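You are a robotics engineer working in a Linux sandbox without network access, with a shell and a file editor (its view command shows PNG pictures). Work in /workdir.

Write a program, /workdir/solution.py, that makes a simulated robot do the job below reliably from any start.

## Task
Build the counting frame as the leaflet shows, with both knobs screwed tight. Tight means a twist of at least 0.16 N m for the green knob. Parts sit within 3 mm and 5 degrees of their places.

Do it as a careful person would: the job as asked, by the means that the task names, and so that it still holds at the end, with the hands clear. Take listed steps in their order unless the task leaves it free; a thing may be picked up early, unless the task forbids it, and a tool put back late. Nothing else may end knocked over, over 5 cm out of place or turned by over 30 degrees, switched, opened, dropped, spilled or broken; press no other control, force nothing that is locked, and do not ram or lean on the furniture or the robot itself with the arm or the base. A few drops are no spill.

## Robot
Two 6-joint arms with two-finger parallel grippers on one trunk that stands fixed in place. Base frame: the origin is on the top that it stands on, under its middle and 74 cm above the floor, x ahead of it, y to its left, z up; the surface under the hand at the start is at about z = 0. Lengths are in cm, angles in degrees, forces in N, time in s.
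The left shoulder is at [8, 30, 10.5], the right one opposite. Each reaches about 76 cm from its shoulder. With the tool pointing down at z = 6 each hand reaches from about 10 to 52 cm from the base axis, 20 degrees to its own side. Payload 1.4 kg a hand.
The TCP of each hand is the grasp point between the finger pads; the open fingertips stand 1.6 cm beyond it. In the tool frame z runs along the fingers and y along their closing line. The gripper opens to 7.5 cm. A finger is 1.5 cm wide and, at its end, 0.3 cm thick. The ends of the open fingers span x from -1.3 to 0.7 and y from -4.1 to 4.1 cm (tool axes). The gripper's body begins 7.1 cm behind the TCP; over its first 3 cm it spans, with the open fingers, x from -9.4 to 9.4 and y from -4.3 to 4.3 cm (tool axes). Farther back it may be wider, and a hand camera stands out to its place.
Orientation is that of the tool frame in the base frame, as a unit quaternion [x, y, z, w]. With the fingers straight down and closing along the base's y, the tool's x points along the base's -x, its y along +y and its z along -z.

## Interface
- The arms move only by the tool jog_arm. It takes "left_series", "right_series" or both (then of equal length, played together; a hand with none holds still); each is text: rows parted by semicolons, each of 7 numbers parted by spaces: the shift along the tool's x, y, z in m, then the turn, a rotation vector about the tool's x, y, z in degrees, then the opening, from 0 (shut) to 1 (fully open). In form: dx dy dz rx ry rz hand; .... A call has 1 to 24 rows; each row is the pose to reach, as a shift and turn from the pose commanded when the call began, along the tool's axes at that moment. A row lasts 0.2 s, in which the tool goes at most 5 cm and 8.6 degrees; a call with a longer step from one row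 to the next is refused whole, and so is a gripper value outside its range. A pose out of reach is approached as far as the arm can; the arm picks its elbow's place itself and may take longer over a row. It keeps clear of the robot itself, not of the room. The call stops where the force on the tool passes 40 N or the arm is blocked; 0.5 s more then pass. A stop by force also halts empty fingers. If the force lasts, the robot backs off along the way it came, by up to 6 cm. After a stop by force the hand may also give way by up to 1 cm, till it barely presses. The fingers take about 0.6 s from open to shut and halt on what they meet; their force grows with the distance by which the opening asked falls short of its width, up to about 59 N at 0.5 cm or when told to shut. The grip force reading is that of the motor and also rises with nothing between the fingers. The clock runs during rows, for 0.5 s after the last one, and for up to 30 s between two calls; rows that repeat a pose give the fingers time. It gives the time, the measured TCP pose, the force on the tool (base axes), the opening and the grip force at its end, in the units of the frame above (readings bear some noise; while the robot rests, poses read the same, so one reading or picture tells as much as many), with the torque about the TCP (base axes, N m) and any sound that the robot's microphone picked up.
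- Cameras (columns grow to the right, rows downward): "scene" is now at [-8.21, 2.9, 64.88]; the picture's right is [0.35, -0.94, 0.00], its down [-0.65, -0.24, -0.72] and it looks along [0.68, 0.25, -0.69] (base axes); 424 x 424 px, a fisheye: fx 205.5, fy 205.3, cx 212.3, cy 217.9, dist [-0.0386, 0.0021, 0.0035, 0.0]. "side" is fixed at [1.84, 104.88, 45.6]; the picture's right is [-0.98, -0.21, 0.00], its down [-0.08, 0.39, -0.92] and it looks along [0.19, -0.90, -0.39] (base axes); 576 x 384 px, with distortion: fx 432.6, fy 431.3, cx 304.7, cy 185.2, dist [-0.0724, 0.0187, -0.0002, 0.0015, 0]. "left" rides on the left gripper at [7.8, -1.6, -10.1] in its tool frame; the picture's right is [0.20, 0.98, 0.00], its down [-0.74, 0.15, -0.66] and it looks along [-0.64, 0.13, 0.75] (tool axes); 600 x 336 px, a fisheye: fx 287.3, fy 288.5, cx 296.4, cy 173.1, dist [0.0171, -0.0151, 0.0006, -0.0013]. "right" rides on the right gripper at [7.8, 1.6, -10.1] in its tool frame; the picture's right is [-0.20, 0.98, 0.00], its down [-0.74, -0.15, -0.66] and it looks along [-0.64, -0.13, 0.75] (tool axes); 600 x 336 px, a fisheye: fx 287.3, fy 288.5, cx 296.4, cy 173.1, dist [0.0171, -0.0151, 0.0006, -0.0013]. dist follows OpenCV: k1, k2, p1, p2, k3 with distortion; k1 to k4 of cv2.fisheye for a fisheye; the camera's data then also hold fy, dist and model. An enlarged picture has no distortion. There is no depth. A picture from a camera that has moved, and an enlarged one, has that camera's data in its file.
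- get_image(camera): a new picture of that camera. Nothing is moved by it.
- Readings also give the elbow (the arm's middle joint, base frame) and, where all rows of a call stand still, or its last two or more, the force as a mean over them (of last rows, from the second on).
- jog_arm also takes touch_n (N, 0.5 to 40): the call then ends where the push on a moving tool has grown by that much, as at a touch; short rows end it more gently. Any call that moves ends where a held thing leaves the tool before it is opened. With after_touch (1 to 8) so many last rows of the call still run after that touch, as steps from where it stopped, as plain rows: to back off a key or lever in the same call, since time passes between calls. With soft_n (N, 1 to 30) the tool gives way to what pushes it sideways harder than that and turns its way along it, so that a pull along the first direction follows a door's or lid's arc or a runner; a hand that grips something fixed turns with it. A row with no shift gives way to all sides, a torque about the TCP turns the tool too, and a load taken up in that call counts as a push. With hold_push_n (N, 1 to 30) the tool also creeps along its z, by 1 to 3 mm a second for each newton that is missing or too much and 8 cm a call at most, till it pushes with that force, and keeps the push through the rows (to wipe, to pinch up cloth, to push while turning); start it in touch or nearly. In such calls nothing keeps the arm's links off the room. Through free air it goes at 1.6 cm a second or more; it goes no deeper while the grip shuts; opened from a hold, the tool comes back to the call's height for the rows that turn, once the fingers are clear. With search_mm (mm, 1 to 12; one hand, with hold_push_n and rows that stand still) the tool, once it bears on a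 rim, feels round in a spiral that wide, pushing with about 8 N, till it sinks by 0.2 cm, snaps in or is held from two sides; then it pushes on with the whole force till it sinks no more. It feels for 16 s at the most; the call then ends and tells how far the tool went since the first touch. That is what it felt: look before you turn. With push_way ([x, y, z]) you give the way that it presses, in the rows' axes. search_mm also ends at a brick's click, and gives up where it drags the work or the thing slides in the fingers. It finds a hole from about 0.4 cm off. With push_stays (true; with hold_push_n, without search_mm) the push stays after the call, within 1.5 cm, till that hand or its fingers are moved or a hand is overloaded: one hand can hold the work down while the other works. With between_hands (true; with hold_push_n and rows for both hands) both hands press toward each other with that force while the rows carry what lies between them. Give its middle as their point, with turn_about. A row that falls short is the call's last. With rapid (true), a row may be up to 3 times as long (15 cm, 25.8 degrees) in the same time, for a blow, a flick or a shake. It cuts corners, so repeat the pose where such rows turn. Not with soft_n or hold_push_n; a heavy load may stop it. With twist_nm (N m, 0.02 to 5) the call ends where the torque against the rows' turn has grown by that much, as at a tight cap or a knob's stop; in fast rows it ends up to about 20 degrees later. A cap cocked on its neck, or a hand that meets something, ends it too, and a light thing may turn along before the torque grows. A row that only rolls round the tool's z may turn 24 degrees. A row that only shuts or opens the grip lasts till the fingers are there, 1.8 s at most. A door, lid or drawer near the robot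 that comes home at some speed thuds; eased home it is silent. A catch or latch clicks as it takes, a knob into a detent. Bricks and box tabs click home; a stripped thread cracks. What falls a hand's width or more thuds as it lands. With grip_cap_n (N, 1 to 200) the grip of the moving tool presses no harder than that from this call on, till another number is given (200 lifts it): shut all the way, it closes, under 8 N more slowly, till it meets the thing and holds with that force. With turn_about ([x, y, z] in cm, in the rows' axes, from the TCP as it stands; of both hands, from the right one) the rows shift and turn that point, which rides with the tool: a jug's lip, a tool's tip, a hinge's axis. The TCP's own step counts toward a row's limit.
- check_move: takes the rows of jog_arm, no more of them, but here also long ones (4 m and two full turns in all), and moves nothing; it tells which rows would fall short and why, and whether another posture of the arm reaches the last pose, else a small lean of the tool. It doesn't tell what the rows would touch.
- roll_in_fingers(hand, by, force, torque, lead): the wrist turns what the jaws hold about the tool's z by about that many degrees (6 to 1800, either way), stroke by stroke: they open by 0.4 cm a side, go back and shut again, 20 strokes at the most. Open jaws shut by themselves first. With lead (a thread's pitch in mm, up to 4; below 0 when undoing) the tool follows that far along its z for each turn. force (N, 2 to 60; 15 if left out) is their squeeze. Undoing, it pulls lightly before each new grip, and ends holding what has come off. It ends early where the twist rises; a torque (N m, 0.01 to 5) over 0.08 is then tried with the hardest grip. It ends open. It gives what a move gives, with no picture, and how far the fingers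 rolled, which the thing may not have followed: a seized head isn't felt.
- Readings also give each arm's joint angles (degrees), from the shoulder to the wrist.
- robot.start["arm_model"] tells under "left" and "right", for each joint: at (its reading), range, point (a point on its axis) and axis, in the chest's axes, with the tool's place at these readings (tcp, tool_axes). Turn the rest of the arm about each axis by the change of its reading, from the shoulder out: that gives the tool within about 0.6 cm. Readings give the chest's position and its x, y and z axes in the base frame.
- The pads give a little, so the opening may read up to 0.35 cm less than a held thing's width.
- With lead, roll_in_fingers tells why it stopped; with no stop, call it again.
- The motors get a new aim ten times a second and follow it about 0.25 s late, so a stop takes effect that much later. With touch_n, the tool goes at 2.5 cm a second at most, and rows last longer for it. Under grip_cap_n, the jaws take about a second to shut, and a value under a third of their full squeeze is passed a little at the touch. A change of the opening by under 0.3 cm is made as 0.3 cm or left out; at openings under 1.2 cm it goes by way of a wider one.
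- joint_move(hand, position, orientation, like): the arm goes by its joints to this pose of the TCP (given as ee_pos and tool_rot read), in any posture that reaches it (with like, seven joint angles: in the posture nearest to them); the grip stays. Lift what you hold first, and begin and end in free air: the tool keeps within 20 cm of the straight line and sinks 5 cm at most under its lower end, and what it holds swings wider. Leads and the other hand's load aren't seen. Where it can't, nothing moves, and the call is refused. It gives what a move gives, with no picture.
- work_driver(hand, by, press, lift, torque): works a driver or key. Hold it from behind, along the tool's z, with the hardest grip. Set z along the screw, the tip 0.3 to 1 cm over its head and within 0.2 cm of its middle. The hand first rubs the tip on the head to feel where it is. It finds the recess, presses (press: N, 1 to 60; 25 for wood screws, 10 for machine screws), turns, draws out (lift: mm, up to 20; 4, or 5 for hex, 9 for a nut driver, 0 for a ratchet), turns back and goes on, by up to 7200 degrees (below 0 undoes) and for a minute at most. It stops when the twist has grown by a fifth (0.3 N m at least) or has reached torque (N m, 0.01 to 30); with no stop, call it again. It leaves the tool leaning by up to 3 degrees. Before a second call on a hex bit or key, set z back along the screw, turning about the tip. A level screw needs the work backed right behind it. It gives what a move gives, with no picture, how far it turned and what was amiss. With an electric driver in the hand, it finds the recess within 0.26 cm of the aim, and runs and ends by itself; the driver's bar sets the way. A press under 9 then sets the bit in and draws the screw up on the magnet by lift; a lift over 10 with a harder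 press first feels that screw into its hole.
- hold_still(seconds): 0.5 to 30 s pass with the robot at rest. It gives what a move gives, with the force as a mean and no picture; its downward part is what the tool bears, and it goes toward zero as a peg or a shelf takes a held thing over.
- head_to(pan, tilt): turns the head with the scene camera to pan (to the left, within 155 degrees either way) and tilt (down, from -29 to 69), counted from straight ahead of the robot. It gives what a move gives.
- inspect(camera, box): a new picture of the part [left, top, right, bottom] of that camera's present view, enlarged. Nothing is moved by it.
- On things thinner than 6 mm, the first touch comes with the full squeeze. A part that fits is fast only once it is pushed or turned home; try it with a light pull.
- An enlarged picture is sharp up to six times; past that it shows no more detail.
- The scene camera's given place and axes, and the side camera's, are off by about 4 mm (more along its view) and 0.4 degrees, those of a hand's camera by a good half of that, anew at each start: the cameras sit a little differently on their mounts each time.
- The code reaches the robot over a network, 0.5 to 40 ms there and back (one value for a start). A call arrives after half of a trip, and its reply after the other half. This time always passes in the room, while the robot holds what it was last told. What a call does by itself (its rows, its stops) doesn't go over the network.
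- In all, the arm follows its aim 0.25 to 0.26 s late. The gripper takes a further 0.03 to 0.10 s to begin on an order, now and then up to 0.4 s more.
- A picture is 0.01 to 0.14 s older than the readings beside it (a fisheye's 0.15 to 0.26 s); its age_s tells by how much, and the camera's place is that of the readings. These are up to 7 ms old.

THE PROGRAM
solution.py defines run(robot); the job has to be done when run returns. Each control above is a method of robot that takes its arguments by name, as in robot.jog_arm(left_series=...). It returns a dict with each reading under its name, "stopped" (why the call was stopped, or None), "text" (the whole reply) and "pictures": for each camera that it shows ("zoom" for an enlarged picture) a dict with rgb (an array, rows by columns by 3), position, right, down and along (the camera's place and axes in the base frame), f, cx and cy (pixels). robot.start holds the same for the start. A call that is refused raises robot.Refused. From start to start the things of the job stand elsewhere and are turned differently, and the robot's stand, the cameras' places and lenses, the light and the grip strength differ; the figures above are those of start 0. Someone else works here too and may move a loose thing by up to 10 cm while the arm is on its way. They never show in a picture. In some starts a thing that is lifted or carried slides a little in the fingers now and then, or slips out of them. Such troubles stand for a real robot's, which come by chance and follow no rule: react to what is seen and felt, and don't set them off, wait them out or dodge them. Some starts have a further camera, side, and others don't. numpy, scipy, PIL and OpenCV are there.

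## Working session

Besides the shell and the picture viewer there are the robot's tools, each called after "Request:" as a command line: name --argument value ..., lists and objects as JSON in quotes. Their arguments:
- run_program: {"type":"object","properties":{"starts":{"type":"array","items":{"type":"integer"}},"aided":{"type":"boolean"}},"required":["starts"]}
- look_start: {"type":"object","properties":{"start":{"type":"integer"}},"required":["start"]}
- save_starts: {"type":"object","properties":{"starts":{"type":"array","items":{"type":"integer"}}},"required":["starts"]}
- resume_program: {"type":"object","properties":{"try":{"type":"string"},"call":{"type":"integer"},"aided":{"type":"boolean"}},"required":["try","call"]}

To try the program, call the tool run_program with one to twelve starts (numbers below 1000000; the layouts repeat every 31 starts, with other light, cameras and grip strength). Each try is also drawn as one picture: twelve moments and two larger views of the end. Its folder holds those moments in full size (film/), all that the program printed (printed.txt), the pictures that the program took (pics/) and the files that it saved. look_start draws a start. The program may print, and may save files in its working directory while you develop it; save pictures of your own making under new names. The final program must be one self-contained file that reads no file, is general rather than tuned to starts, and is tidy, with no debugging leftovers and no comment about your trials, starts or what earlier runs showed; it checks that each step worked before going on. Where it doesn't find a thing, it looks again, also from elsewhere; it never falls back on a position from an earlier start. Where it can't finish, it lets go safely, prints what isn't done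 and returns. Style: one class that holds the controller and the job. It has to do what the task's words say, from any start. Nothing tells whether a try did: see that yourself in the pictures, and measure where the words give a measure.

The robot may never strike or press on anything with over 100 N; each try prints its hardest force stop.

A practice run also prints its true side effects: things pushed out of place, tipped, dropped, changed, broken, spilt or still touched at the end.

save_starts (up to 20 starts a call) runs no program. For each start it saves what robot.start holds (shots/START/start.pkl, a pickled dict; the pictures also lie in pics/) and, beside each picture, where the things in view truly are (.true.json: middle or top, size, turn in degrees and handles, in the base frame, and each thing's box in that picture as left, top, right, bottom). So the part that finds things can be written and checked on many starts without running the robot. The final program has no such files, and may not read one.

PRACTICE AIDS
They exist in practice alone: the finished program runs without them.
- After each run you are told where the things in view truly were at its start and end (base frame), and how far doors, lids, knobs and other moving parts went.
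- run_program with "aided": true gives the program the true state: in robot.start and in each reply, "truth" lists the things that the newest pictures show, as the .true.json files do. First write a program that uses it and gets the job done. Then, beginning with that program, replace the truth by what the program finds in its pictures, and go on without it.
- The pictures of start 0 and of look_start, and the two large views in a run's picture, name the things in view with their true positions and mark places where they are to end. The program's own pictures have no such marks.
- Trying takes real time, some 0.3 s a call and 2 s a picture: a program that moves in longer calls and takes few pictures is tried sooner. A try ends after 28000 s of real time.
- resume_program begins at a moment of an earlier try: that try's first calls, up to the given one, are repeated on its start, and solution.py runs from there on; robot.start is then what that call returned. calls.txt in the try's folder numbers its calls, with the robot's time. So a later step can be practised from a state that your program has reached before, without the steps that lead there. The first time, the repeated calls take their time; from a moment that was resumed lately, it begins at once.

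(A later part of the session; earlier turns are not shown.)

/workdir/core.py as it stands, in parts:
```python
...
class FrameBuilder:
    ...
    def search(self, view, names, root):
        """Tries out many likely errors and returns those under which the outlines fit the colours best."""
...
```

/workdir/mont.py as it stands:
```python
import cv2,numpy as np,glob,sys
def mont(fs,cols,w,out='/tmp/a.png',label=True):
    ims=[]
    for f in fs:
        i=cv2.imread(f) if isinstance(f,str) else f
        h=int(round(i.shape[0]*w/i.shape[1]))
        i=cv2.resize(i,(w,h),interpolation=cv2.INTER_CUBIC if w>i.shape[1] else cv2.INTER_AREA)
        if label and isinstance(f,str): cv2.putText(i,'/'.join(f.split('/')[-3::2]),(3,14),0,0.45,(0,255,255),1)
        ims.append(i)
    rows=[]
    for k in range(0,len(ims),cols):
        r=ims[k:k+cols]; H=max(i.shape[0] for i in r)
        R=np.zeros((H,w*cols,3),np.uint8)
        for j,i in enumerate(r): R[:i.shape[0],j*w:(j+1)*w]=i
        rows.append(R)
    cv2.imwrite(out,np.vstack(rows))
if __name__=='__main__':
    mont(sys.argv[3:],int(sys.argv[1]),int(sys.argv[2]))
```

```bash
cd /workdir && grep -v "^     " runs/039_start18/log.txt | awk '/fit_rod.*call 22/{f=1} f' | cut -c1-230 | head -120
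```

```text
== fit_rod('rod', -5.0, 0.7) real 38: call 22 t=25.3
APPROACH left rod 3 [ 28.66 -13.45  15.13] tilt 29
  [25] travel left [ 0.03 -0.36  0.16] rot [-0.7 -0.1  0.6] [64. 32. 50. 69. 94.  3.] 5.7
  [26] confirm left ('rod 3',) 0.40/34 | 0.03/23 [-0.04 -0.07 -0.01] 
  [27] glide [-0.23 -0.11  0.25] rot [-0.3 -0.  -0.2] F [2.7, -4.8, 2.7]
  [28] confirm left ('rod 3',) 0.50/65 | 0.58/61 [-0.94  1.15 -0.1 ] MOVED rod 3
  [32] confirm scene ('rod 3',) 0.94/36 + 0.49/66 | 0.93/37 + 0.50/66 | 0.93/39 + 0.49/66 [ 0.01  0.3  -0.01] 
  [33] glide [-0.12  0.05 -0.01] rot [-0.1  0.1 -0.1] F [-4.6, 9.7, -4.3]
  [34] nod short 0.06 F [-5.4, 9.5, -6.6] rod 3: true [28.8, -13.7, 8.5] yaw -67.0 tilt 0 | est-true [ 0.55 -0.24 -0.05] lean 2.8
  [34] at rod 3: true [28.8, -13.7, 8.5] yaw -67.0 tilt 0 | est-true [ 0.55 -0.24 -0.05] lean 2.8
  [35] see left f287 rod 3:0.45/73 [0.02 0.02 0.  ]
  [37] glide [ 0.11  0.07 -0.1 ] rot [ 0.2 -0.2  0.3] F [-4.5, 9.1, 0.2]
  [38] glide [ 0.67 -0.93  0.05] rot [-2.  -1.3 -0. ] F [-2.3, 2.8, -2.2]
  [40] confirm left ('rod 3',) 0.19/54 | 0.38/64 [ 0.13 -0.33 -0.72] MOVED rod 3
  [41] confirm scene ('rod 3',) 0.91/60 + 0.20/63 | 0.91/61 + 0.26/62 | 0.90/63 + 0.40/62 [-0.54  0.15 -0.83] 
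  [41] taken: width 0.88 grip [ 5.68 -0.26 14.02] rod 3: true [29.5, -15.0, 11.8] yaw -67.0 tilt 1 | est-true [ 0.66 -0.28 -0.73] lean 1.5
  [43] travel left [-0.31 -0.18  0.3 ] rot [-1.  -0.2 -0.6] [ 66. -11.  95.  66.  82.  -8.] 5.9
  [44] confirm left ('rod 3', 'base') 0.28/62 0.73/216 | 0.40/63 0.73/216 | 0.28/62 0.74/216 [-0.56 -0.13  0.57] [ 0.16 -0.09  0.  ] MOVED rod 3
  [48] confirm scene ('rod 3', 'base') 0.21/42 0.80/298 + 0.27/64 0.74/215 | 0.22/40 0.80/294 + 0.28/60 0.71/216 | 0.52/66 0.74/229 + 0.46/58 0.70/222 | 0.20/42 0.80/298 + 0.27/64 0.74/215 | 0.20/42 0.80/298 + 0.27/64 0.74/215 [ 0
  [51] settle x2 0.21 -> 0.02
  [52] see left f287 base:0.68/285 [ 0.02 -0.03  0.  ] rod 2:0.22/22 rod 3:0.40/58 [-0.01 -0.02  0.09]
  [53] see left f1311 base:0.69/264 [ 0. -0. -0.] rod 3:0.16/157 [ 0.01  0.01 -0.04]
  [54] see scene f1201 base:0.74/377 [ 0. -0.  0.] rod 3:0.03/49 [ 0.   -0.01  0.  ]
  [55] settle x1 0.12 -> 0.06
  [56] see left f287 base:0.69/284 [ 0.01 -0.02  0.  ] rod 3:0.38/58 [ 0.02 -0.02  0.02]
  [57] see left f1311 base:0.69/261 [ 0. -0.  0.] rod 3:0.21/157 [ 0.01  0.01 -0.02]
  [58] see scene f1186 base:0.73/372 [ 0. -0.  0.] rod 3:0.01/49 [ 0.   -0.01  0.  ]
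  [58] poised rod 3: true [17.4, 4.5, 11.7] yaw -87.0 tilt 6 | est-true [ 1.11 -2.08 -0.03] lean 1.6 | base  est-true [ 0.38  0.02 -0.  ] lean 0.0
  [59] nod short 0.46 F [-2.1, 3.9, 1.6] rod 3: true [17.5, 4.3, 10.7] yaw -88.0 tilt 9 | est-true [ 1.22 -2.28 -0.29] lean 0.4
  [60] glide [ 0.45 -1.45  1.59] rot [-5.4 -1.6 -0.3] F [1.2, -4.2, 9.4]
  [61] see left f287 base:0.72/268 [ 0.01 -0.01  0.  ] rod 3:0.40/53 [ 0.05 -0.17  0.09]
  [62] glide [-0.    0.07  0.02] rot [ 0.2  0.1 -0.2] F [-2.1, 3.8, -4.3]
  [63] confirm left ('rod 3', 'base') 0.39/58 0.75/231 | 0.42/62 0.74/232 | 0.40/57 0.75/231 [0.04 0.04 0.02] [ 0.03 -0.05  0.  ] 
  [68] settle x4 0.12 -> 0.07
  [69] see left f287 base:0.71/282 [ 0.02 -0.03  0.  ] rod 3:0.32/58 [-0.14 -0.06 -0.01]
  [70] see left f1309 base:0.67/262 [ 0.01 -0.   -0.  ] rod 3:0.01/156 [-0.01  0.    0.  ]
  [71] see scene f1183 base:0.69/370 [-0.03  0.05  0.  ] rod 3:0.02/50 [-0.02  0.04 -0.01]
  [75] settle x4 0.27 -> 0.09
  [76] see left f287 base:0.69/279 [ 0.   -0.01  0.  ] rod 3:0.29/58 [ 0.01 -0.04  0.01]
  [77] see left f1322 base:0.65/270 [ 0. -0. -0.] rod 3:0.02/156 [-0.01  0.01  0.  ]
  [78] see scene f1186 base:0.68/377 [-0.01 -0.01  0.  ] rod 3:0.01/46 [-0.01 -0.01 -0.  ]
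  [82] settle x4 0.12 -> 0.02
  [83] see left f287 base:0.69/285 [ 0.   -0.01  0.  ] rod 3:0.31/58 [-0.07 -0.04  0.02]
  [84] see left f1310 base:0.67/263 [ 0. -0. -0.] rod 3:0.03/156 [-0.01  0.01  0.  ]
  [85] see scene f1186 base:0.69/371 [-0. -0.  0.] rod 3:0.02/49 [-0.   -0.01 -0.  ]
  [87] settle x2 0.14 -> 0.05
  [88] see left f287 base:0.70/284 [ 0.   -0.01  0.  ] rod 3:0.30/58 [-0.04 -0.03 -0.01]
  [89] see left f1322 base:0.67/263 [-0. -0. -0.] rod 3:0.04/156 [-0.01  0.    0.  ]
  [90] see scene f1201 base:0.70/377 [-0. -0. -0.] rod 3:0.01/51 [ 0.   -0.01 -0.  ]
  [90] poised rod 3: true [17.0, 6.0, 12.1] yaw -90.0 tilt 18 | est-true [ 1.54 -3.7  -0.4 ] lean 1.8 | base  est-true [ 0.42 -0.07 -0.  ] lean 0.0
  [91] nod short 0.04 F [-1.0, 3.2, -2.6] rod 3: true [17.0, 5.9, 10.4] yaw -90.0 tilt 22 | est-true [ 1.53 -3.62 -0.7 ] lean 2.1
  [92] glide [ 0.03 -0.22  0.22] rot [-0.5 -0.2  0. ] F [2.6, -4.5, 3.9]
  [93] see left f287 base:0.69/328 [-0.01  0.01 -0.  ] rod 3:0.30/50 [ 0.04  0.07 -0.05]
NOTE tries 2
  [95] glide [-0.09  0.03  0.11] rot [ 0.1 -0.  -0.2] F [-0.5, -0.3, -3.3]
  [96] see left f287 base:0.71/283 [ 0.03 -0.02 -0.  ] rod 3:0.14/51 [ 0.04 -0.03 -0.  ]
  [96] shows left rod 3 [ 0.14 51.  ]
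  [97] see scene f715 base:0.68/221 [-0.05  0.05  0.  ] rod 3:0.04/27 [-0.05  0.05  0.  ]
  [97] shows scene rod 3 [ 0.04 27.  ]
Setback: the rod 3 is not seen in its place.
  [98] glide [-0.06  0.04  0.1 ] rot [-0.2  0.1 -0.2] F [-2.9, 2.1, -5.2]
  [100] travel left  [-140.   15.   62.   78.   89.    4.] 3.9
  [108] see scene f715 base:0.74/344 [-0.03 -0.    0.  ] rod 3:0.04/27 [-0.03 -0.    0.  ]
  [108] see scene f715 base:0.74/344 [0. 0. 0.] rod 1:0.03/27
  [108] shows scene rod 1 [ 0.03 27.  ]
  [108] see scene f206 base:0.43/133 [-0.   -0.05 -0.  ]
  [108] see scene f421 
  [108] see scene f480 base:0.72/250 [0.   0.02 0.  ]
  [108] see scene f439 
  [108] see scene f490 
  [108] see scene f560 base:0.77/250 [-0.  0. -0.]
  [108] see scene f486 
  [110] travel left  [ 0. -1. 64. 82. 88.  4.] 4.5
  [111] see left f287 
  [112] see left f287 
  [114] travel left  [-140.   14.   61.   78.   89.    4.] 3.3
  [116] travel right  [ 0.  0. 63. 84. 90.  0.] 4.0
  [117] see right f287 
  [118] see right f287 
  [120] travel right  [-140.   15.   62.   79.   89.   -0.] 4.1
  [122] travel left  [-40.  -1.  64.  83.  88.   4.] 2.6
  [123] see left f287 
  [124] see left f287 
  [126] travel left  [-140.   14.   61.   78.   89.    5.] 3.4
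  [128] travel right  [-40.   0.  60.  84.  90.   0.] 2.6
  [129] see right f287 
  [130] see right f287 
  [132] travel right  [-140.   15.   64.   79.   90.   -1.] 3.0
  [134] travel left  [35. -1. 64. 82. 89.  4.] 3.8
  [135] see left f287 base:0.54/16 [-0.02  0.04 -0.  ]
  [136] see left f287 base:0.60/16 [-0. -0.  0.]
  [138] travel left  [-140.   14.   61.   78.   90.    3.] 4.5
  [140] travel right  [35. -0. 62. 84. 88.  0.] 3.8
  [141] see right f287 base:0.69/17 [ 0.   -0.01 -0.  ]
  [142] see right f287 base:0.69/17 [ 0. -0.  0.]
  [144] travel right  [-140.   15.   64.   81.   89.   -2.] 4.1
SURVEY wanting ['rod']
== shift_base() real 266: call 144 t=262.6
  done 
== fit_rod('rod', -5.0, 0.7) real 268: call 144 t=262.6
APPROACH left rod 2 [27.08 -9.05 15.16] tilt 26
  [147] travel left [-0.02 -0.09 -0.08] rot [-0.2  0.   0.1] [63. 18. 66. 66. 90.  6.] 5.8
  [148] confirm left ('rod 2',) 0.60/54 | 0.59/54 [ 0.24 -0.13 -0.  ] 
  [149] glide [-0.06 -0.18  0.08] rot [-0.4  0.  -0.3] F [3.5, -8.0, 4.0]
  [150] confirm left ('rod 2',) 0.58/65 | 0.58/66 [ 0.02 -0.04  0.  ] 
  [151] glide [-0.2  -0.24  0.15] rot [-0.4  0.1 -0.3] F [0.6, 1.2, 2.2]
  [152] settle x1 0.33 -> 0.08
  [152] at rod 2: true [26.9, -9.5, 8.5] yaw -67.0 tilt 0 | est-true [ 0.47 -0.1  -0.05] lean 1.7
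  [153] see left f287 base:0.73/33 [-0.    0.01 -0.  ] rod 2:0.60/73 [ 0.04 -0.05  0.  ]
  [155] glide [0.01 0.02 0.02] rot [ 0.3  0.2 -0.1] F [-4.0, 7.0, -5.3]
  [156] glide [0.01 0.12 0.03] rot [ 0.3  0.2 -0.1] F [-4.8, 7.8, -6.0]
  [158] confirm left ('rod 2',) 0.33/64 | 0.52/63 [ 0.6  -0.97 -0.4 ] MOVED rod 2
  [162] confirm scene ('rod 2',) 0.88/60 + 0.35/62 | 0.88/61 + 0.37/62 | 0.88/61 + 0.47/63 [-0.42  0.08  0.  ] 
  [162] taken: width 0.88 grip [ 6.22 -0.15 13.88] rod 2: true [26.9, -9.8, 12.0] yaw -68.0 tilt 2 | est-true [ 0.47 -0.09 -0.28] lean 2.6
  [163] travel left [ 0.01 -0.2  -0.01] rot [ 0.  -0.2 -0.1] [ 65. -12.  99.  62.  83.  -9.] 2.2
  [164] confirm left ('rod 2', 'base') 0.45/62 0.76/224 | 0.40/62 0.76/225 | 0.45/62 0.76/224 [0.08 0.01 0.02] [ 0.   -0.02  0.  ] 
  [169] settle x4 0.26 -> 0.07
  [170] see left f287 base:0.74/246 [ 0.02 -0.01 -0.  ] rod 2:0.38/62 [-0.16 -0.12  0.06]
  [171] see left f1200 base:0.85/190 [ 0.01 -0.    0.  ] rod 2:0.28/191 [-0.  0.  0.]
  [175] see scene f1208 base:0.69/373 [-0.01  0.05  0.  ] rod 2:0.15/38 [-0.04  0.13  0.04]
```

```bash
cd /workdir && r=runs/039_start18; python3 mont.py 3 520 $r/ov_0026_left.jpg $r/ov_0028_left.jpg $r/ov_0035_left.jpg $r/ov_0040_left.jpg $r/ov_0044_left.jpg $r/ov_0052_left.jpg $r/ov_0041_scene.jpg $r/ov_0048_scene.jpg $r/ov_0054_scene.jpg
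```

```text
(no output)
```

View /tmp/a.png

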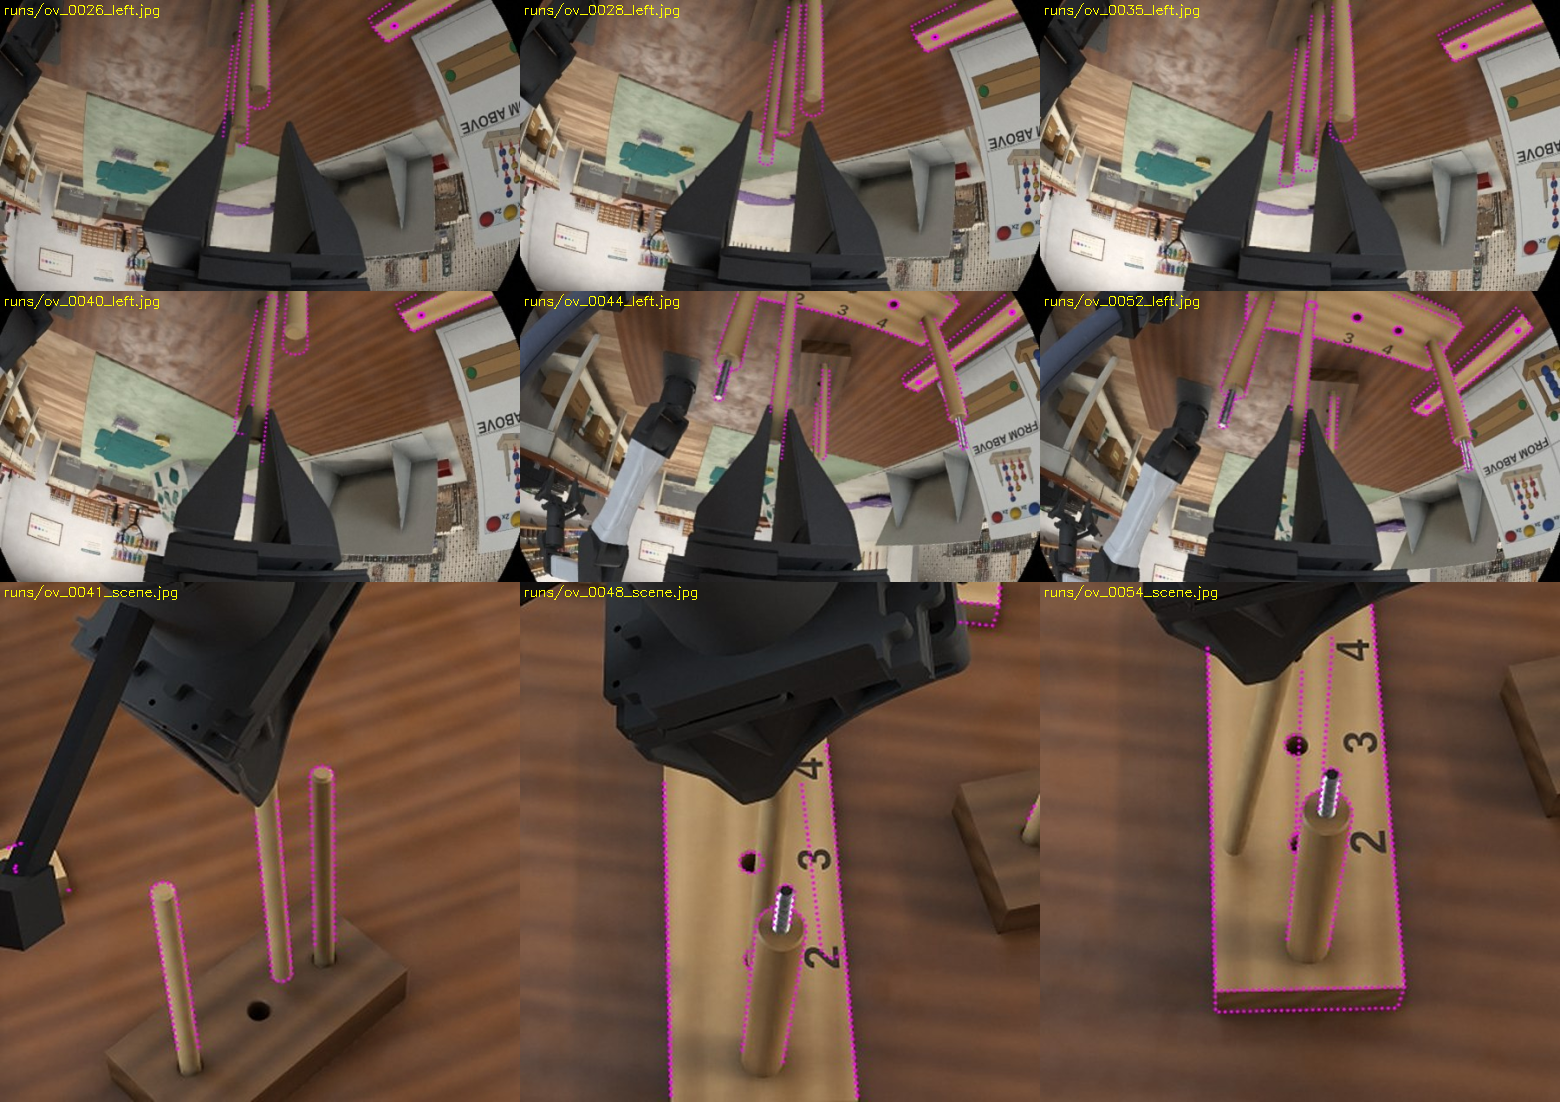

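```bash
cd /workdir && grep -v "^     " runs/039_start22/log.txt | awk '/fit_rod.*call 21/{f=1} f' | grep -v "see scene f[2-5]" | cut -c1-200 | awk '/Setback|APPROACH|taken|at rod|poised|nod|confirm|travel|==/' | head -90
```

```text
== fit_rod('rod', -5.0, 0.7) real 35: call 21 t=25.4
APPROACH left rod 3 [44.49 -8.75 13.66] tilt 34
  [24] travel left [-0.17 -0.37  0.15] rot [-1.   0.4 -0.5] [45. 38. 46. 61. 89.  0.] 6.1
  [25] confirm left ('rod 3',) 0.60/55 | 0.60/55 [0.04 0.03 0.  ] 
  [27] confirm left ('rod 3',) 0.62/80 | 0.62/81 [-0.02 -0.18 -0.01] 
  [28] at rod 3: true [42.9, -10.0, 8.5] yaw -101.0 tilt 0 | est-true [1.73 0.49 0.05] lean 2.5
Setback: the left hand cannot reach [44.5 -8.9 16.8].
  [34] travel left  [-64.   1.  62.  85.  91.   2.] 5.8
== fit_rod('rod', -5.0, 0.7) real 73: call 42 t=64.4
  [44] travel left [ 0.1  -0.02 -0.08] rot [ 0.   0.3 -0.3] [ 27.  -6. 102.  52.  85.  -4.] 4.9
  [45] confirm left ('rod 3', 'base') 0.29/51 0.57/94 | 0.31/51 0.59/90 | 0.29/50 0.57/94 [-0.29 -0.09  0.3 ] [ 0.28 -0.1   0.  ] 
  [46] confirm scene ('rod 3', 'base') 0.41/50 0.78/252 + 0.31/52 0.50/87 | 0.43/52 0.78/250 + 0.31/53 0.53/87 | 0.44/53 0.77/248 + 0.31/54 0.52/88 | 0.41/50 0.77/252 + 0.31/52 0.48/86 | 0.41/50 0.78/
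  [60] poised rod 3: true [35.3, 13.0, 11.5] yaw -92.0 tilt 1 | est-true [ 0.55  0.71 -0.02] lean 1.0 | base  est-true [ 0.69  0.76 -0.  ] lean 0.0
  [61] nod short 0.04 F [-2.4, 1.2, -1.8] rod 3: true [35.4, 13.0, 10.1] yaw -92.0 tilt 1 | est-true [ 0.61  0.77 -0.07] lean 1.4
== fit_rod('rod', 0.0, 0.7) real 121: call 66 t=107.2
APPROACH right rod 1 [ 41.63 -18.41  13.55] tilt 36
  [68] travel left  [-139.   14.   61.   81.   91.   -0.] 4.4
  [70] travel right [ 0.07 -0.02 -0.05] rot [-0.1  0.2  0.1] [ 13.  -2. 100.  51.  78. -13.] 4.4
  [71] confirm right ('rod 1',) 0.59/61 | 0.61/61 [ 0.12 -0.94 -0.03] 
  [73] confirm right ('rod 1',) 0.53/76 | 0.56/75 [-0.19 -0.15  0.01] 
  [74] at rod 1: true [41.2, -18.4, 8.5] yaw -95.0 tilt 0 | est-true [ 1.37 -0.03 -0.07] lean 3.6
  [80] confirm right ('rod 1',) 0.58/50 | 0.60/52 [-0.21  0.05  0.  ] 
  [80] taken: width 0.86 grip [ 7.2   0.04 10.92] rod 1: true [40.8, -18.7, 11.8] yaw -95.0 tilt 4 | est-true [ 1.13 -0.16  0.04] lean 0.5
  [82] travel right [ 0.09 -0.09 -0.17] rot [ 0.   0.1 -0.4] [61. 32. 57. 57. 93.  7.] 6.5
  [83] confirm right ('rod 1', 'base') 0.62/50 0.43/195 | 0.66/50 0.43/195 | 0.61/50 0.45/194 [-0.43  1.15 -0.74] [ 0.06  0.02 -0.  ] 
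  [111] poised rod 1: true [30.2, 13.4, 12.5] yaw -69.0 tilt 4 | est-true [ 0.6   0.91 -0.53] lean 1.7 | base  est-true [0.71 0.82 0.  ] lean 0.0
  [112] nod short 0.80 F [-2.3, -4.1, 0.6] rod 1: true [30.2, 13.4, 10.7] yaw -69.0 tilt 2 | est-true [ 0.65  0.87 -0.64] lean 0.4
  [114] confirm right ('rod 1', 'base') 0.63/53 0.53/171 | 0.65/53 0.54/171 | 0.63/53 0.54/171 [0.08 0.21 0.09] [-0.13 -0.07  0.  ] 
  [122] poised rod 1: true [30.1, 13.1, 11.9] yaw -69.0 tilt 3 | est-true [ 0.73  1.08 -0.61] lean 0.7 | base  est-true [0.66 0.84 0.  ] lean 0.0
  [123] nod short 0.34 F [-3.7, -5.7, -1.8] rod 1: true [30.1, 13.2, 10.6] yaw -69.0 tilt 2 | est-true [ 0.78  0.95 -0.69] lean 1.0
== fit_rod('rod', 5.0, 0.7) real 235: call 128 t=219.5
APPROACH right rod 2 [ 42.4  -13.9   13.52] tilt 36
  [129] travel right [-0.01 -0.07  0.23] rot [-0.  -0.3 -0. ] [ 22.  -1. 100.  47.  86.  -5.] 2.2
  [130] confirm right ('rod 2',) 0.63/64 | 0.62/64 [-0.36  0.18 -0.01] 
  [132] confirm right ('rod 2',) 0.46/74 | 0.49/73 [-0.12 -0.02  0.  ] 
  [133] at rod 2: true [41.5, -13.9, 8.5] yaw -95.0 tilt 0 | est-true [ 1.59  0.59 -0.07] lean 2.2
  [139] confirm right ('rod 2',) 0.55/50 | 0.58/53 [-0.17 -0.27  0.  ] 
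  [139] taken: width 0.76 grip [ 7.79 -0.05 11.08] rod 2: true [41.1, -14.1, 11.8] yaw -95.0 tilt 3 | est-true [1.33 0.52 0.1 ] lean 0.6
  [141] travel right [-0.06  0.04  0.19] rot [ 0.2 -0.4  0.4] [ 62.  25.  64.  58.  75. -18.] 5.7
  [142] confirm right ('rod 2', 'base') 0.74/51 0.60/189 | 0.77/52 0.60/189 | 0.74/51 0.60/189 [-0.   -0.27 -0.14] [-0.06  0.04 -0.  ] 
  [155] poised rod 2: true [25.0, 12.9, 12.3] yaw -38.0 tilt 1 | est-true [ 0.89  1.74 -0.22] lean 1.5 | base  est-true [0.73 0.84 0.  ] lean 0.0
  [156] nod short 0.47 F [-3.3, -4.0, 0.4] rod 2: true [25.0, 12.9, 10.8] yaw -38.0 tilt 1 | est-true [ 0.88  1.78 -0.35] lean 0.5
  [160] confirm right ('rod 2', 'base') 0.69/51 0.59/196 | 0.75/51 0.59/196 | 0.69/51 0.59/196 [0.02 0.02 0.05] [-0.    0.04 -0.  ] 
  [166] poised rod 2: true [24.9, 12.5, 12.0] yaw -38.0 tilt 3 | est-true [ 0.99  2.11 -0.2 ] lean 1.2 | base  est-true [0.74 0.83 0.  ] lean 0.0
  [167] nod short 0.64 F [-3.0, -5.2, 0.8] rod 2: true [24.9, 12.6, 10.8] yaw -38.0 tilt 4 | est-true [ 1.02  2.05 -0.35] lean 0.4
  [169] confirm right ('rod 2', 'base') 0.75/51 0.62/203 | 0.77/50 0.62/203 | 0.75/51 0.62/203 [ 0.04 -0.    0.05] [-0.02  0.02  0.  ] 
  [192] poised rod 2: true [24.8, 12.4, 12.0] yaw -38.0 tilt 3 | est-true [ 1.04  2.08 -0.2 ] lean 1.2 | base  est-true [0.76 0.84 0.  ] lean 0.0
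  [193] nod short 0.56 F [-2.0, -2.4, 1.4] rod 2: true [24.9, 12.4, 10.8] yaw -38.0 tilt 4 | est-true [ 0.98  2.07 -0.37] lean 0.4
  [197] confirm right ('rod 2', 'base') 0.60/51 0.61/190 | 0.70/51 0.61/190 | 0.60/51 0.61/190 [-0.12 -1.    0.05] [-0.01  0.03  0.  ] MOVED rod 2
  [201] confirm scene ('rod 2', 'base') 0.08/37 0.64/318 + 0.59/51 0.60/194 | 0.11/32 0.64/320 + 0.44/54 0.60/193 | 0.43/29 0.63/308 + 0.54/68 0.60/192 | 0.07/37 0.64/319 + 0.59/51 0.60/193 | 0.08/37 
  [217] poised rod 2: true [24.9, 12.4, 11.8] yaw -38.0 tilt 8 | est-true [ 0.43  2.44 -0.23] lean 1.0 | base  est-true [0.07 0.83 0.  ] lean 0.0
  [218] nod short 0.41 F [-5.1, -8.3, -3.4] rod 2: true [24.9, 12.4, 10.8] yaw -38.0 tilt 9 | est-true [ 0.49  2.51 -0.45] lean 0.5
  [222] confirm right ('rod 2', 'base') 0.40/51 0.61/186 | 0.72/53 0.61/186 | 0.40/51 0.61/186 [-0.08 -1.51  0.09] [ 0.    0.04 -0.  ] MOVED rod 2
  [223] confirm scene ('rod 2', 'base') 0.06/37 0.63/318 + 0.40/51 0.61/186 | 0.39/28 0.62/308 + 0.43/62 0.61/186 | 0.45/28 0.62/308 + 0.53/66 0.61/186 | 0.06/37 0.63/318 + 0.40/51 0.61/186 | 0.06/37 
Setback: the right hand cannot reach [25.7 15.6 16.9].
  [227] travel right  [-64.  -3.  62.  87.  91.   2.] 9.5
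== fit_rod('rod', 5.0, 0.7) real 433: call 238 t=377.1
Setback: the right hand cannot bring the rod 2 to its place.
== fit_rod('rod', 5.0, 0.7) real 445: call 246 t=377.1
Setback: the right hand cannot bring the rod 2 to its place.
== fit_rod('rod', 5.0, 0.7) real 456: call 254 t=377.1
Setback: the right hand cannot bring the rod 2 to its place.
== fit_rod('rod', 5.0, 0.7) real 469: call 262 t=377.1
Setback: the right hand cannot bring the rod 2 to its place.
== fit_rod('rod', 5.0, 0.7) real 481: call 270 t=377.1
Setback: the right hand cannot bring the rod 2 to its place.
  [272] travel right [-0.12  0.32  0.34] rot [1.6 0.4 0.2] [22. 31. 52. 80. 88. 10.] 6.9
  [273] confirm right ('rod 2',) 0.41/67 | 0.47/68 [0.   0.16 0.03] 
  [279] travel right  [-139.   12.   62.   83.   91.    1.] 5.5
```

```bash
cd /workdir && awk '/call 118/{exit} 1' runs/039_start16/log.txt | grep -E "rod [0-9]: true|SURVEY|Setback|==|APPROACH" | cut -c1-170 | head -30; r=runs/039_start16; ls $r/ov_01[2-4]*; python3 mont.py 3 520 $r/pics/*_scene.png | head; ls $r/pics | grep png | sed -n 1,14p
```

```text
SURVEY wanting ['rod']
     rod 1: true [31.0, -47.9, 8.5] yaw -89.0 tilt 0 | est-true [ 0.04 -0.78 -0.01] lean 0.5
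     rod 2: true [31.0, -43.5, 8.5] yaw -89.0 tilt 0 | est-true [-0.03 -0.65 -0.01] lean 0.5
== shift_base() real 93: call 58 t=129.4
== fit_rod('rod', -5.0, 0.7) real 96: call 58 t=129.4
APPROACH right rod 2 [ 30.46 -43.89  15.19] tilt 26
  [64] at rod 2: true [31.0, -43.5, 8.5] yaw -89.0 tilt 0 | est-true [ 0.09 -0.43 -0.01] lean 0.2
  [70] taken: width 0.85 grip [ 5.9  -0.05 13.23] rod 2: true [31.0, -43.4, 11.6] yaw -89.0 tilt 0 | est-true [ 0.14 -0.52 -0.  ] lean 0.8
  [80] poised rod 2: true [23.0, -16.8, 11.4] yaw -47.0 tilt 3 | est-true [-0.13 -0.2   0.12] lean 2.4 | base  est-true [-0.14 -0.25 -0.  ] lean 0.0
  [81] nod short 0.11 F [-1.9, -1.1, 0.3] rod 2: true [23.2, -16.5, 9.8] yaw -47.0 tilt 2 | est-true [-0.04 -0.29  0.13] lean 1.9
  done rod 2: true [23.1, -16.7, 8.7] yaw -46.0 tilt 0 | est-true [-0.19 -0.23 -0.  ] lean 0.3
== fit_rod('rod', 0.0, 0.7) real 141: call 86 t=167.3
APPROACH right rod 1 [ 30.35 -48.11  15.2 ] tilt 25
  [94] nod short -0.25 F [0.4, -0.3, -1.5] rod 1: true [31.0, -47.9, 8.5] yaw -89.0 tilt 0 | est-true [-0.16 -0.36 -0.01] lean 0.6
  [94] at rod 1: true [31.0, -47.9, 8.5] yaw -89.0 tilt 0 | est-true [-0.16 -0.36 -0.01] lean 0.6
  [100] taken: width 0.85 grip [ 5.74 -0.03 13.17] rod 1: true [31.1, -48.0, 11.6] yaw -89.0 tilt 1 | est-true [-0.2  -0.4   0.07] lean 0.8
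  [112] poised rod 1: true [28.0, -16.9, 11.5] yaw -32.0 tilt 2 | est-true [-0.07 -0.27 -0.05] lean 1.5 | base  est-true [-0.11 -0.29 -0.  ] lean 0.0
  [113] nod short 0.13 F [-1.9, -1.3, -0.4] rod 1: true [28.3, -16.8, 10.1] yaw -32.0 tilt 2 | est-true [-0.15 -0.24 -0.07] lean 1.5
  done rod 1: true [28.1, -16.9, 8.7] yaw -32.0 tilt 0 | est-true [-0.13 -0.32  0.  ] lean 0.1
runs/039_start16/ov_0132_scene.jpg
runs/039_start16/ov_0135_left.jpg
runs/039_start16/ov_0136_left.jpg
runs/039_start16/ov_0142_right.jpg
runs/039_start16/ov_0143_right.jpg
runs/039_start16/ov_0148_left.jpg
runs/039_start16/ov_0149_left.jpg
000_left.png
000_right.png
000_scene.png
000_side.png
001_left.png
004_right.png
018_scene.png
019_scene.png
020_zoom.png
021_zoom.png
022_zoom.png
023_zoom.png
024_zoom.png
025_zoom.png
```

```bash
cd /workdir && r=runs/039_start16; python3 mont.py 3 520 $r/pics/019_scene.png $r/pics/023_zoom.png $r/ov_0142_right.jpg runs/039_start22/ov_0071_right.jpg runs/039_start22/ov_0075_right.jpg runs/039_start22/ov_0139_right.jpg runs/039_start22/ov_0142_right.jpg runs/039_start22/ov_0153_right.jpg  runs/039_start22/ov_0155_scene.jpg
```

```text
(no output)
```

View /tmp/a.png

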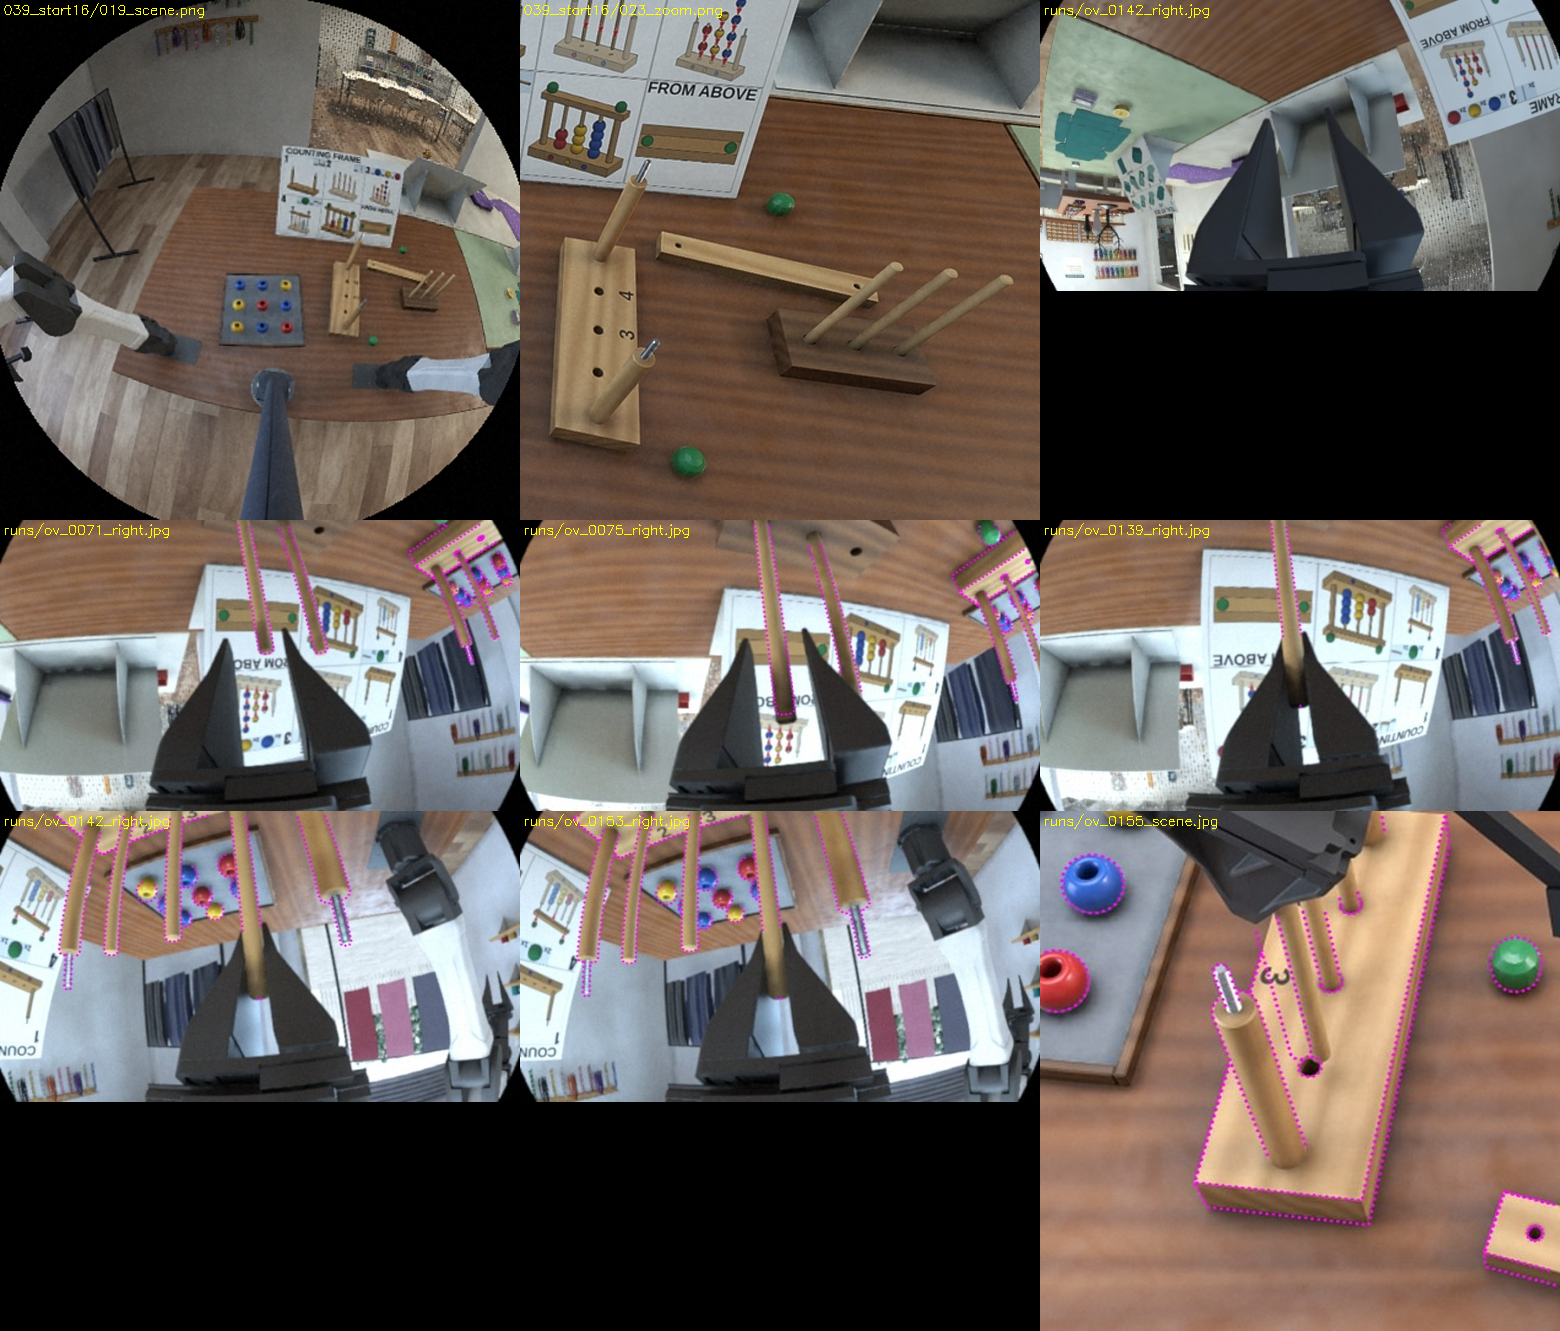

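```bash
cd /workdir && cat > t55.py <<'E'
import re,glob,numpy as np,sys
np.set_printoptions(precision=2,suppress=True,linewidth=170,sign=' ')
vec=lambda s:np.array([float(x) for x in s.replace(',',' ').split()])
for run in sorted(sum([glob.glob(f'runs/{p}_*') for p in sys.argv[1:]],[])):
    L=open(run+'/log.txt').read(); sv=L[L.index('SURVEY'):L.index('==',L.index('SURVEY'))]
    m=re.search(r'base: true.*est-true \[(.*?)\]',sv); eb=vec(m[1])
    for blk in re.split(r'== ',L):
        if not blk.startswith('fit_rod'): continue
        a=re.search(r'APPROACH (\w+) (rod \d) \[(.*?)\] tilt (\d+)',blk)
        if not a: continue
        sh=np.array([8,30 if a[1]=='left' else -30,0]); p=vec(a[3]); o=(p-sh)*[1,1,0]; o/=np.linalg.norm(o); F=np.array([o,np.cross([0,0,1],o),[0,0,1]])
        out=f'{run[5:]:12} {a[1][0]} t{a[4]} '
        s=re.search(a[2]+r': true.*tilt (\d+) \| est-true \[(.*?)\] lean (\S+)',sv)
        out+=f'sv {(F@(vec(s[2])-eb))[:2]} {s[1]}/{s[3]}' if s else ' '*24
        for k in ('at ','taken.*'):
            s=re.search(k+a[2]+r': true.*tilt (\d+) \| est-true \[(.*?)\] lean (\S+)',blk)
            if s: out+=f' |{k[:2]} {(F@(vec(s[2])-eb))[:2 if k=="at " else 3]} {s[1]}/{s[3]}'
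        s=re.search(r'poised rod \d: true \[(.*?)\].*tilt (\d+) \| est-true \[(.*?)\] lean (\S+) \| base  est-true \[(.*?)\]',blk)
        if s:
            o=(vec(s[1])-sh)*[1,1,0]; o/=np.linalg.norm(o); F=np.array([o,np.cross([0,0,1],o),[0,0,1]]); out+=f' |po {F@(vec(s[3])-vec(s[5]))} {s[2]}/{s[4]} n{blk.count("poised")}'
        print(out)
E
python3 t55.py 036 039
```

```text
036_start11  r t26 sv [ 0.32  0.02] 0/0.3 |at [ 0.27  0.09] 0/0.4 |ta [ 0.36  0.07 -0.05] 0/0.6 |po [-0.05 -0.09 -0.06] 2/1.5 n1
036_start11  r t26 sv [ 0.34 -0.05] 0/0.9 |at [ 0.23  0.04] 0/0.2 |ta [ 0.19  0.01 -0.05] 0/0.2 |po [-0.05 -0.09  0.01] 1/1.3 n1
036_start11  r t21 sv [ 0.25  0.  ] 0/1.5 |at [ 0.27  0.1 ] 0/1.1 |ta [ 0.07 -0.04 -0.01] 0/0.2 |po [-0.03 -0.07  0.  ] 2/1.7 n1
036_start13  r t26 sv [ 0.16 -0.03] 0/0.3 |at [ 0.23  0.08] 0/0.0 |ta [ 0.33  0.07  0.1 ] 0/0.5 |po [ 0.06 -0.04  0.  ] 2/2.0 n1
036_start13  r t26 sv [ 0.19 -0.01] 0/0.1 |at [ 0.13  0.04] 0/0.4 |ta [ 0.21  0.08 -0.01] 0/0.3 |po [ 0.03 -0.    0.05] 2/2.5 n1
036_start13  r t14 sv [ 0.22 -0.05] 0/0.3 |at [ 0.22  0.03] 0/0.4 |ta [ 0.18  0.01 -0.16] 0/0.6 |po [ 0.01 -0.01 -0.02] 2/2.4 n1
036_start2   r t26 sv [ 0.63 -0.13] 4/1.1 |at [ 0.69 -0.16] 4/1.2 |ta [ 0.19 -0.1  -0.28] 5/2.7 |po [ 0.04  0.03 -0.22] 0/0.5 n6
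036_start5   r t27 sv [ 0.18  0.08] 0/0.6 |at [ 0.2  -0.05] 0/0.7 |ta [ 0.24 -0.18 -0.02] 0/0.4 |po [-0.05  0.02 -0.06] 2/2.1 n1
036_start5   r t28 sv [ 0.25  0.14] 0/1.1 |at [-0.05 -0.29] 0/1.1 |ta [ 0.01 -0.36 -0.03] 1/1.3 |po [ 0.05  0.05 -0.02] 3/2.9 n1
036_start5   r t25 sv [ 0.54 -0.11] 4/2.3 |at [-0.17 -0.27] 4/3.7 |ta [-0.18 -0.21  0.03] 4/3.8 |po [ 0.03  0.07  0.03] 3/3.2 n1
036_start7   r t26 sv [ 0.1   0.19] 0/0.6 |at [ 0.2   0.09] 0/0.5 |ta [ 0.18 -0.02  0.01] 0/0.4 |po [-0.02  0.06 -0.02] 1/1.0 n2
036_start7   r t26 sv [ 0.31  0.16] 0/0.4 |at [ 0.32  0.1 ] 0/0.3 |ta [ 0.3   0.05 -0.03] 0/0.3 |po [-0.02  0.06  0.01] 1/1.2 n1
036_start7   r t20 sv [ 0.39  0.08] 0/0.7 |at [ 0.3   0.01] 0/0.2 |ta [ 0.25  0.04  0.02] 0/0.6 |po [-0.01  0.02  0.02] 2/2.2 n1
036_start8   r t21 sv [ 0.35  0.12] 0/1.0 |at [ 0.55  0.01] 0/1.5 |ta [ 0.47  0.06 -0.07] 0/0.3 |po [ 0.08 -0.02 -0.06] 2/1.9 n1
036_start8   r t27 sv [ 0.17  0.19] 0/0.4 |at [ 0.3  -0.03] 0/0.8 |ta [ 0.31  0.01  0.05] 0/0.6 |po [ 0.02 -0.01 -0.05] 1/1.0 n1
036_start8   r t20 sv [ 0.46 -0.22] 0/2.8 |at [ 0.23 -0.04] 0/0.0 |ta [ 0.24  0.02 -0.25] 0/0.4 |po [-0.01 -0.   -0.06] 1/1.5 n1
039_start10  r t26 sv [ 0.01 -0.05] 0/0.3 |at [ 0.09  0.04] 0/0.5 |ta [ 0.04  0.04  0.03] 1/0.3 |po [-0.01 -0.03 -0.01] 2/2.1 n1
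039_start10  r t27 sv [ 0.02  0.03] 0/0.5 |at [ 0.34  0.02] 0/0.5 |ta [ 0.19 -0.03  0.05] 0/0.5 |po [-0.07 -0.01  0.  ] 1/1.5 n1
039_start10  r t20 sv [ 0.12 -0.02] 0/0.6 |at [ 0.28 -0.17] 0/0.4 |ta [ 0.26 -0.13  0.05] 0/0.3 |po [-0.   -0.02 -0.11] 1/1.3 n1
039_start13  r t28 sv [ 0.55 -0.21] 0/2.4 |at [ 0.52 -0.07] 0/1.4 |ta [ 0.39  0.01 -0.11] 1/0.3 |po [ 0.04 -0.06 -0.03] 2/1.9 n1
039_start13  r t27 sv [ 0.31 -0.1 ] 0/1.0 |at [ 0.32  0.1 ] 0/0.3 |ta [ 0.33  0.07 -0.02] 1/0.4 |po [ 0.02 -0.    0.03] 2/2.2 n1
039_start13  r t14 sv [ 0.17 -0.04] 0/0.3 |at [ 0.17  0.01] 0/0.7 |ta [ 0.14  0.09 -0.01] 1/0.5 |po [ 0.   -0.07  0.02] 2/2.1 n1
039_start16  r t26 sv [ 0.01 -0.04] 0/0.5 |at [-0.    0.21] 0/0.2 |ta [ 0.09  0.16  0.  ] 0/0.8 |po [ 0.04  0.03  0.12] 3/2.4 n1
039_start16  r t25 sv [ 0.15 -0.09] 0/0.5 |at [-0.27  0.11] 0/0.6 |ta [-0.27  0.05  0.07] 1/0.8 |po [ 0.04 -0.01 -0.05] 2/1.5 n1
039_start18  l t29 sv [ 0.41  0.29] 0/3.3 |at [ 0.26  0.4 ] 0/2.8 |ta [ 0.34  0.48 -0.73] 1/1.5 |po [ 2.22 -0.04 -0.03] 6/1.6 n2
039_start18  l t26 sv [ 0.44  0.31] 0/3.2 |at [ 0.1   0.39] 0/1.7 |ta [ 0.09  0.39 -0.28] 2/2.6 |po [ 0.01  0.02  0.09] 2/2.4 n4
039_start18  r t20 sv [ 0.32 -0.62] 0/3.8 |at [ 0.12  0.13] 0/0.1 |ta [ 0.07  0.15 -0.04] 0/0.2 |po [-0.08  0.05  0.01] 1/1.3 n1
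039_start19  r t26 sv [ 0.11  0.11] 0/1.1 |at [ 0.38  0.18] 0/0.1 |ta [ 0.37  0.16 -0.05] 1/0.4 |po [-0.02 -0.07  0.01] 2/1.5 n1
039_start19  r t27 sv [ 0.26  0.07] 5/4.3 |at [ 0.12  0.15] 5/4.7 |ta [ 0.18  0.22 -0.03] 1/0.3 |po [ 0.01 -0.07 -0.02] 1/1.4 n1
039_start19  r t26 sv [ 0.26  0.06] 0/0.5 |at [ 0.19  0.02] 0/0.6 |ta [ 0.09  0.16 -0.16] 1/0.1 |po [ 0.04 -0.06 -0.17] 2/2.2 n1
039_start2   r t25 sv [ 0.29  0.22] 4/1.8 |at [ 0.45  0.06] 4/3.4 |ta [ 0.43 -0.06  0.  ] 0/0.6 |po [ 0.1  -0.04  0.02] 2/1.5 n1
039_start2   r t24 sv [ 0.33  0.12] 4/3.0 |at [ 0.58 -0.15] 4/4.5 |ta [ 0.55 -0.15 -0.02] 1/1.0 |po [ 0.02 -0.03 -0.13] 1/1.4 n1
039_start2   r t23 sv [ 0.61 -0.03] 4/0.6 |at [ 0.24 -0.09] 4/2.8 |ta [ 0.27 -0.08  0.03] 1/0.4 |po [ 0.06  0.02  0.01] 2/1.5 n1
039_start20  r t27 sv [ 1.37 -0.58] 0/1.0 |at [ 0.89 -0.03] 0/3.2 |ta [ 0.79 -0.08  0.02] 3/0.5 |po [ 0.01  0.06 -0.17] 2/1.8 n1
039_start20  r t21 sv [ 0.11  0.02] 0/0.2 |at [ 0.65  0.05] 0/1.0 |ta [ 0.35  0.08  0.  ] 2/2.2 |po [-0.03  0.01 -0.04] 3/2.6 n1
039_start20  r t17 sv [ 1.52 -0.64] 0/0.2 |at [ 0.86 -0.16] 0/2.2 |ta [ 0.45 -0.17 -0.1 ] 2/2.2 |po [-0.07  0.04 -0.03] 3/2.6 n1
039_start21  l t30 sv [ 0.4   0.48] 0/4.4 |at [ 0.43  0.17] 0/4.1
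039_start21  r t26 sv [ 0.26 -0.06] 0/0.4 |at [ 0.44 -0.16] 0/0.6 |ta [ 0.37 -0.19 -0.08] 1/0.2 |po [-0.02  0.05 -0.06] 2/1.7 n2
039_start21  r t26 sv [ 0.04 -0.  ] 0/0.5 |at [ 0.35  0.07] 0/0.3 |ta [ 0.35  0.16 -0.09] 0/0.2 |po [-0.05  0.03  0.04] 1/1.5 n1
039_start22  l t34 sv [ 1.17  0.91] 0/0.6 |at [ 1.15  0.47] 0/2.5
039_start22  r t36 sv [ 0.46 -0.  ] 0/1.5 |at [ 0.39 -1.23] 0/3.6 |ta [ 0.12 -1.28  0.04] 4/0.5 |po [ 0.03  0.14 -0.53] 4/1.7 n2
039_start22  r t36 sv [ 0.79 -0.53] 0/4.6 |at [ 0.72 -0.8 ] 0/2.2 |ta [ 0.45 -0.75  0.1 ] 3/0.6 |po [ 0.9   0.18 -0.22] 1/1.5 n4
039_start23  r t26 sv [ 0.12 -0.12] 0/0.3 |at [ 0.16 -0.19] 0/1.0 |ta [ 0.23 -0.19 -0.15] 1/0.2 |po [-0.07 -0.03 -0.09] 1/1.2 n1
039_start23  r t21 sv [ 0.08 -0.23] 0/1.2 |at [ 0.36 -0.2 ] 0/1.5
039_start23  r t21 sv [ 0.3  -0.28] 0/1.6 |at [ 0.15 -0.06] 0/0.3 |ta [ 0.12 -0.    0.04] 1/0.6 |po [-0.07 -0.03 -0.14] 1/1.8 n1
039_start23  r t27 sv [ 0.08 -0.23] 0/1.2 |at [ 0.22 -0.  ] 0/1.5 |ta [ 0.25  0.01  0.  ] 1/0.3 |po [-0.04 -0.06  0.05] 1/0.8 n1
039_start25  r t27 sv [ 0.36 -0.15] 0/1.3 |at [ 0.71  0.02] 0/1.1 |ta [ 0.69  0.04  0.07] 1/0.8 |po [-0.06 -0.06  0.05] 3/1.9 n1
039_start25  r t14 sv [ 0.6  -0.22] 0/1.3 |at [ 0.14 -0.03] 0/0.6 |ta [ 0.21 -0.14 -0.04] 0/0.7 |po [-0.08 -0.01  0.02] 1/1.3 n1
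039_start25  r t18 sv [ 2.15 -1.62] 0/4.4
039_start25  r t24 sv [ 2.11 -1.68] 0/4.4 |at [ 0.76 -0.03] 4/4.0 |ta [ 0.58 -0.06 -0.04] 2/0.4 |po [-0.01 -0.07 -0.05] 2/1.4 n1
039_start8   r t27 sv [ 0.33  0.11] 0/0.9 |at [ 0.37  0.02] 0/0.3 |ta [ 0.41 -0.05 -0.02] 1/0.5 |po [ 0.04 -0.08 -0.07] 2/2.0 n1
039_start8   r t15 sv [ 0.28  0.15] 0/0.9 |at [ 0.45 -0.14] 0/1.1 |ta [ 0.37 -0.19 -0.03] 1/0.7 |po [-0.01 -0.02 -0.07] 2/1.9 n1
039_start8   r t22 sv [ 0.52 -0.34] 0/4.3 |at [ 0.4  -0.22] 0/0.2 |ta [ 0.42 -0.16 -0.09] 1/0.5 |po [ 0.04 -0.   -0.21] 1/1.7 n1
```

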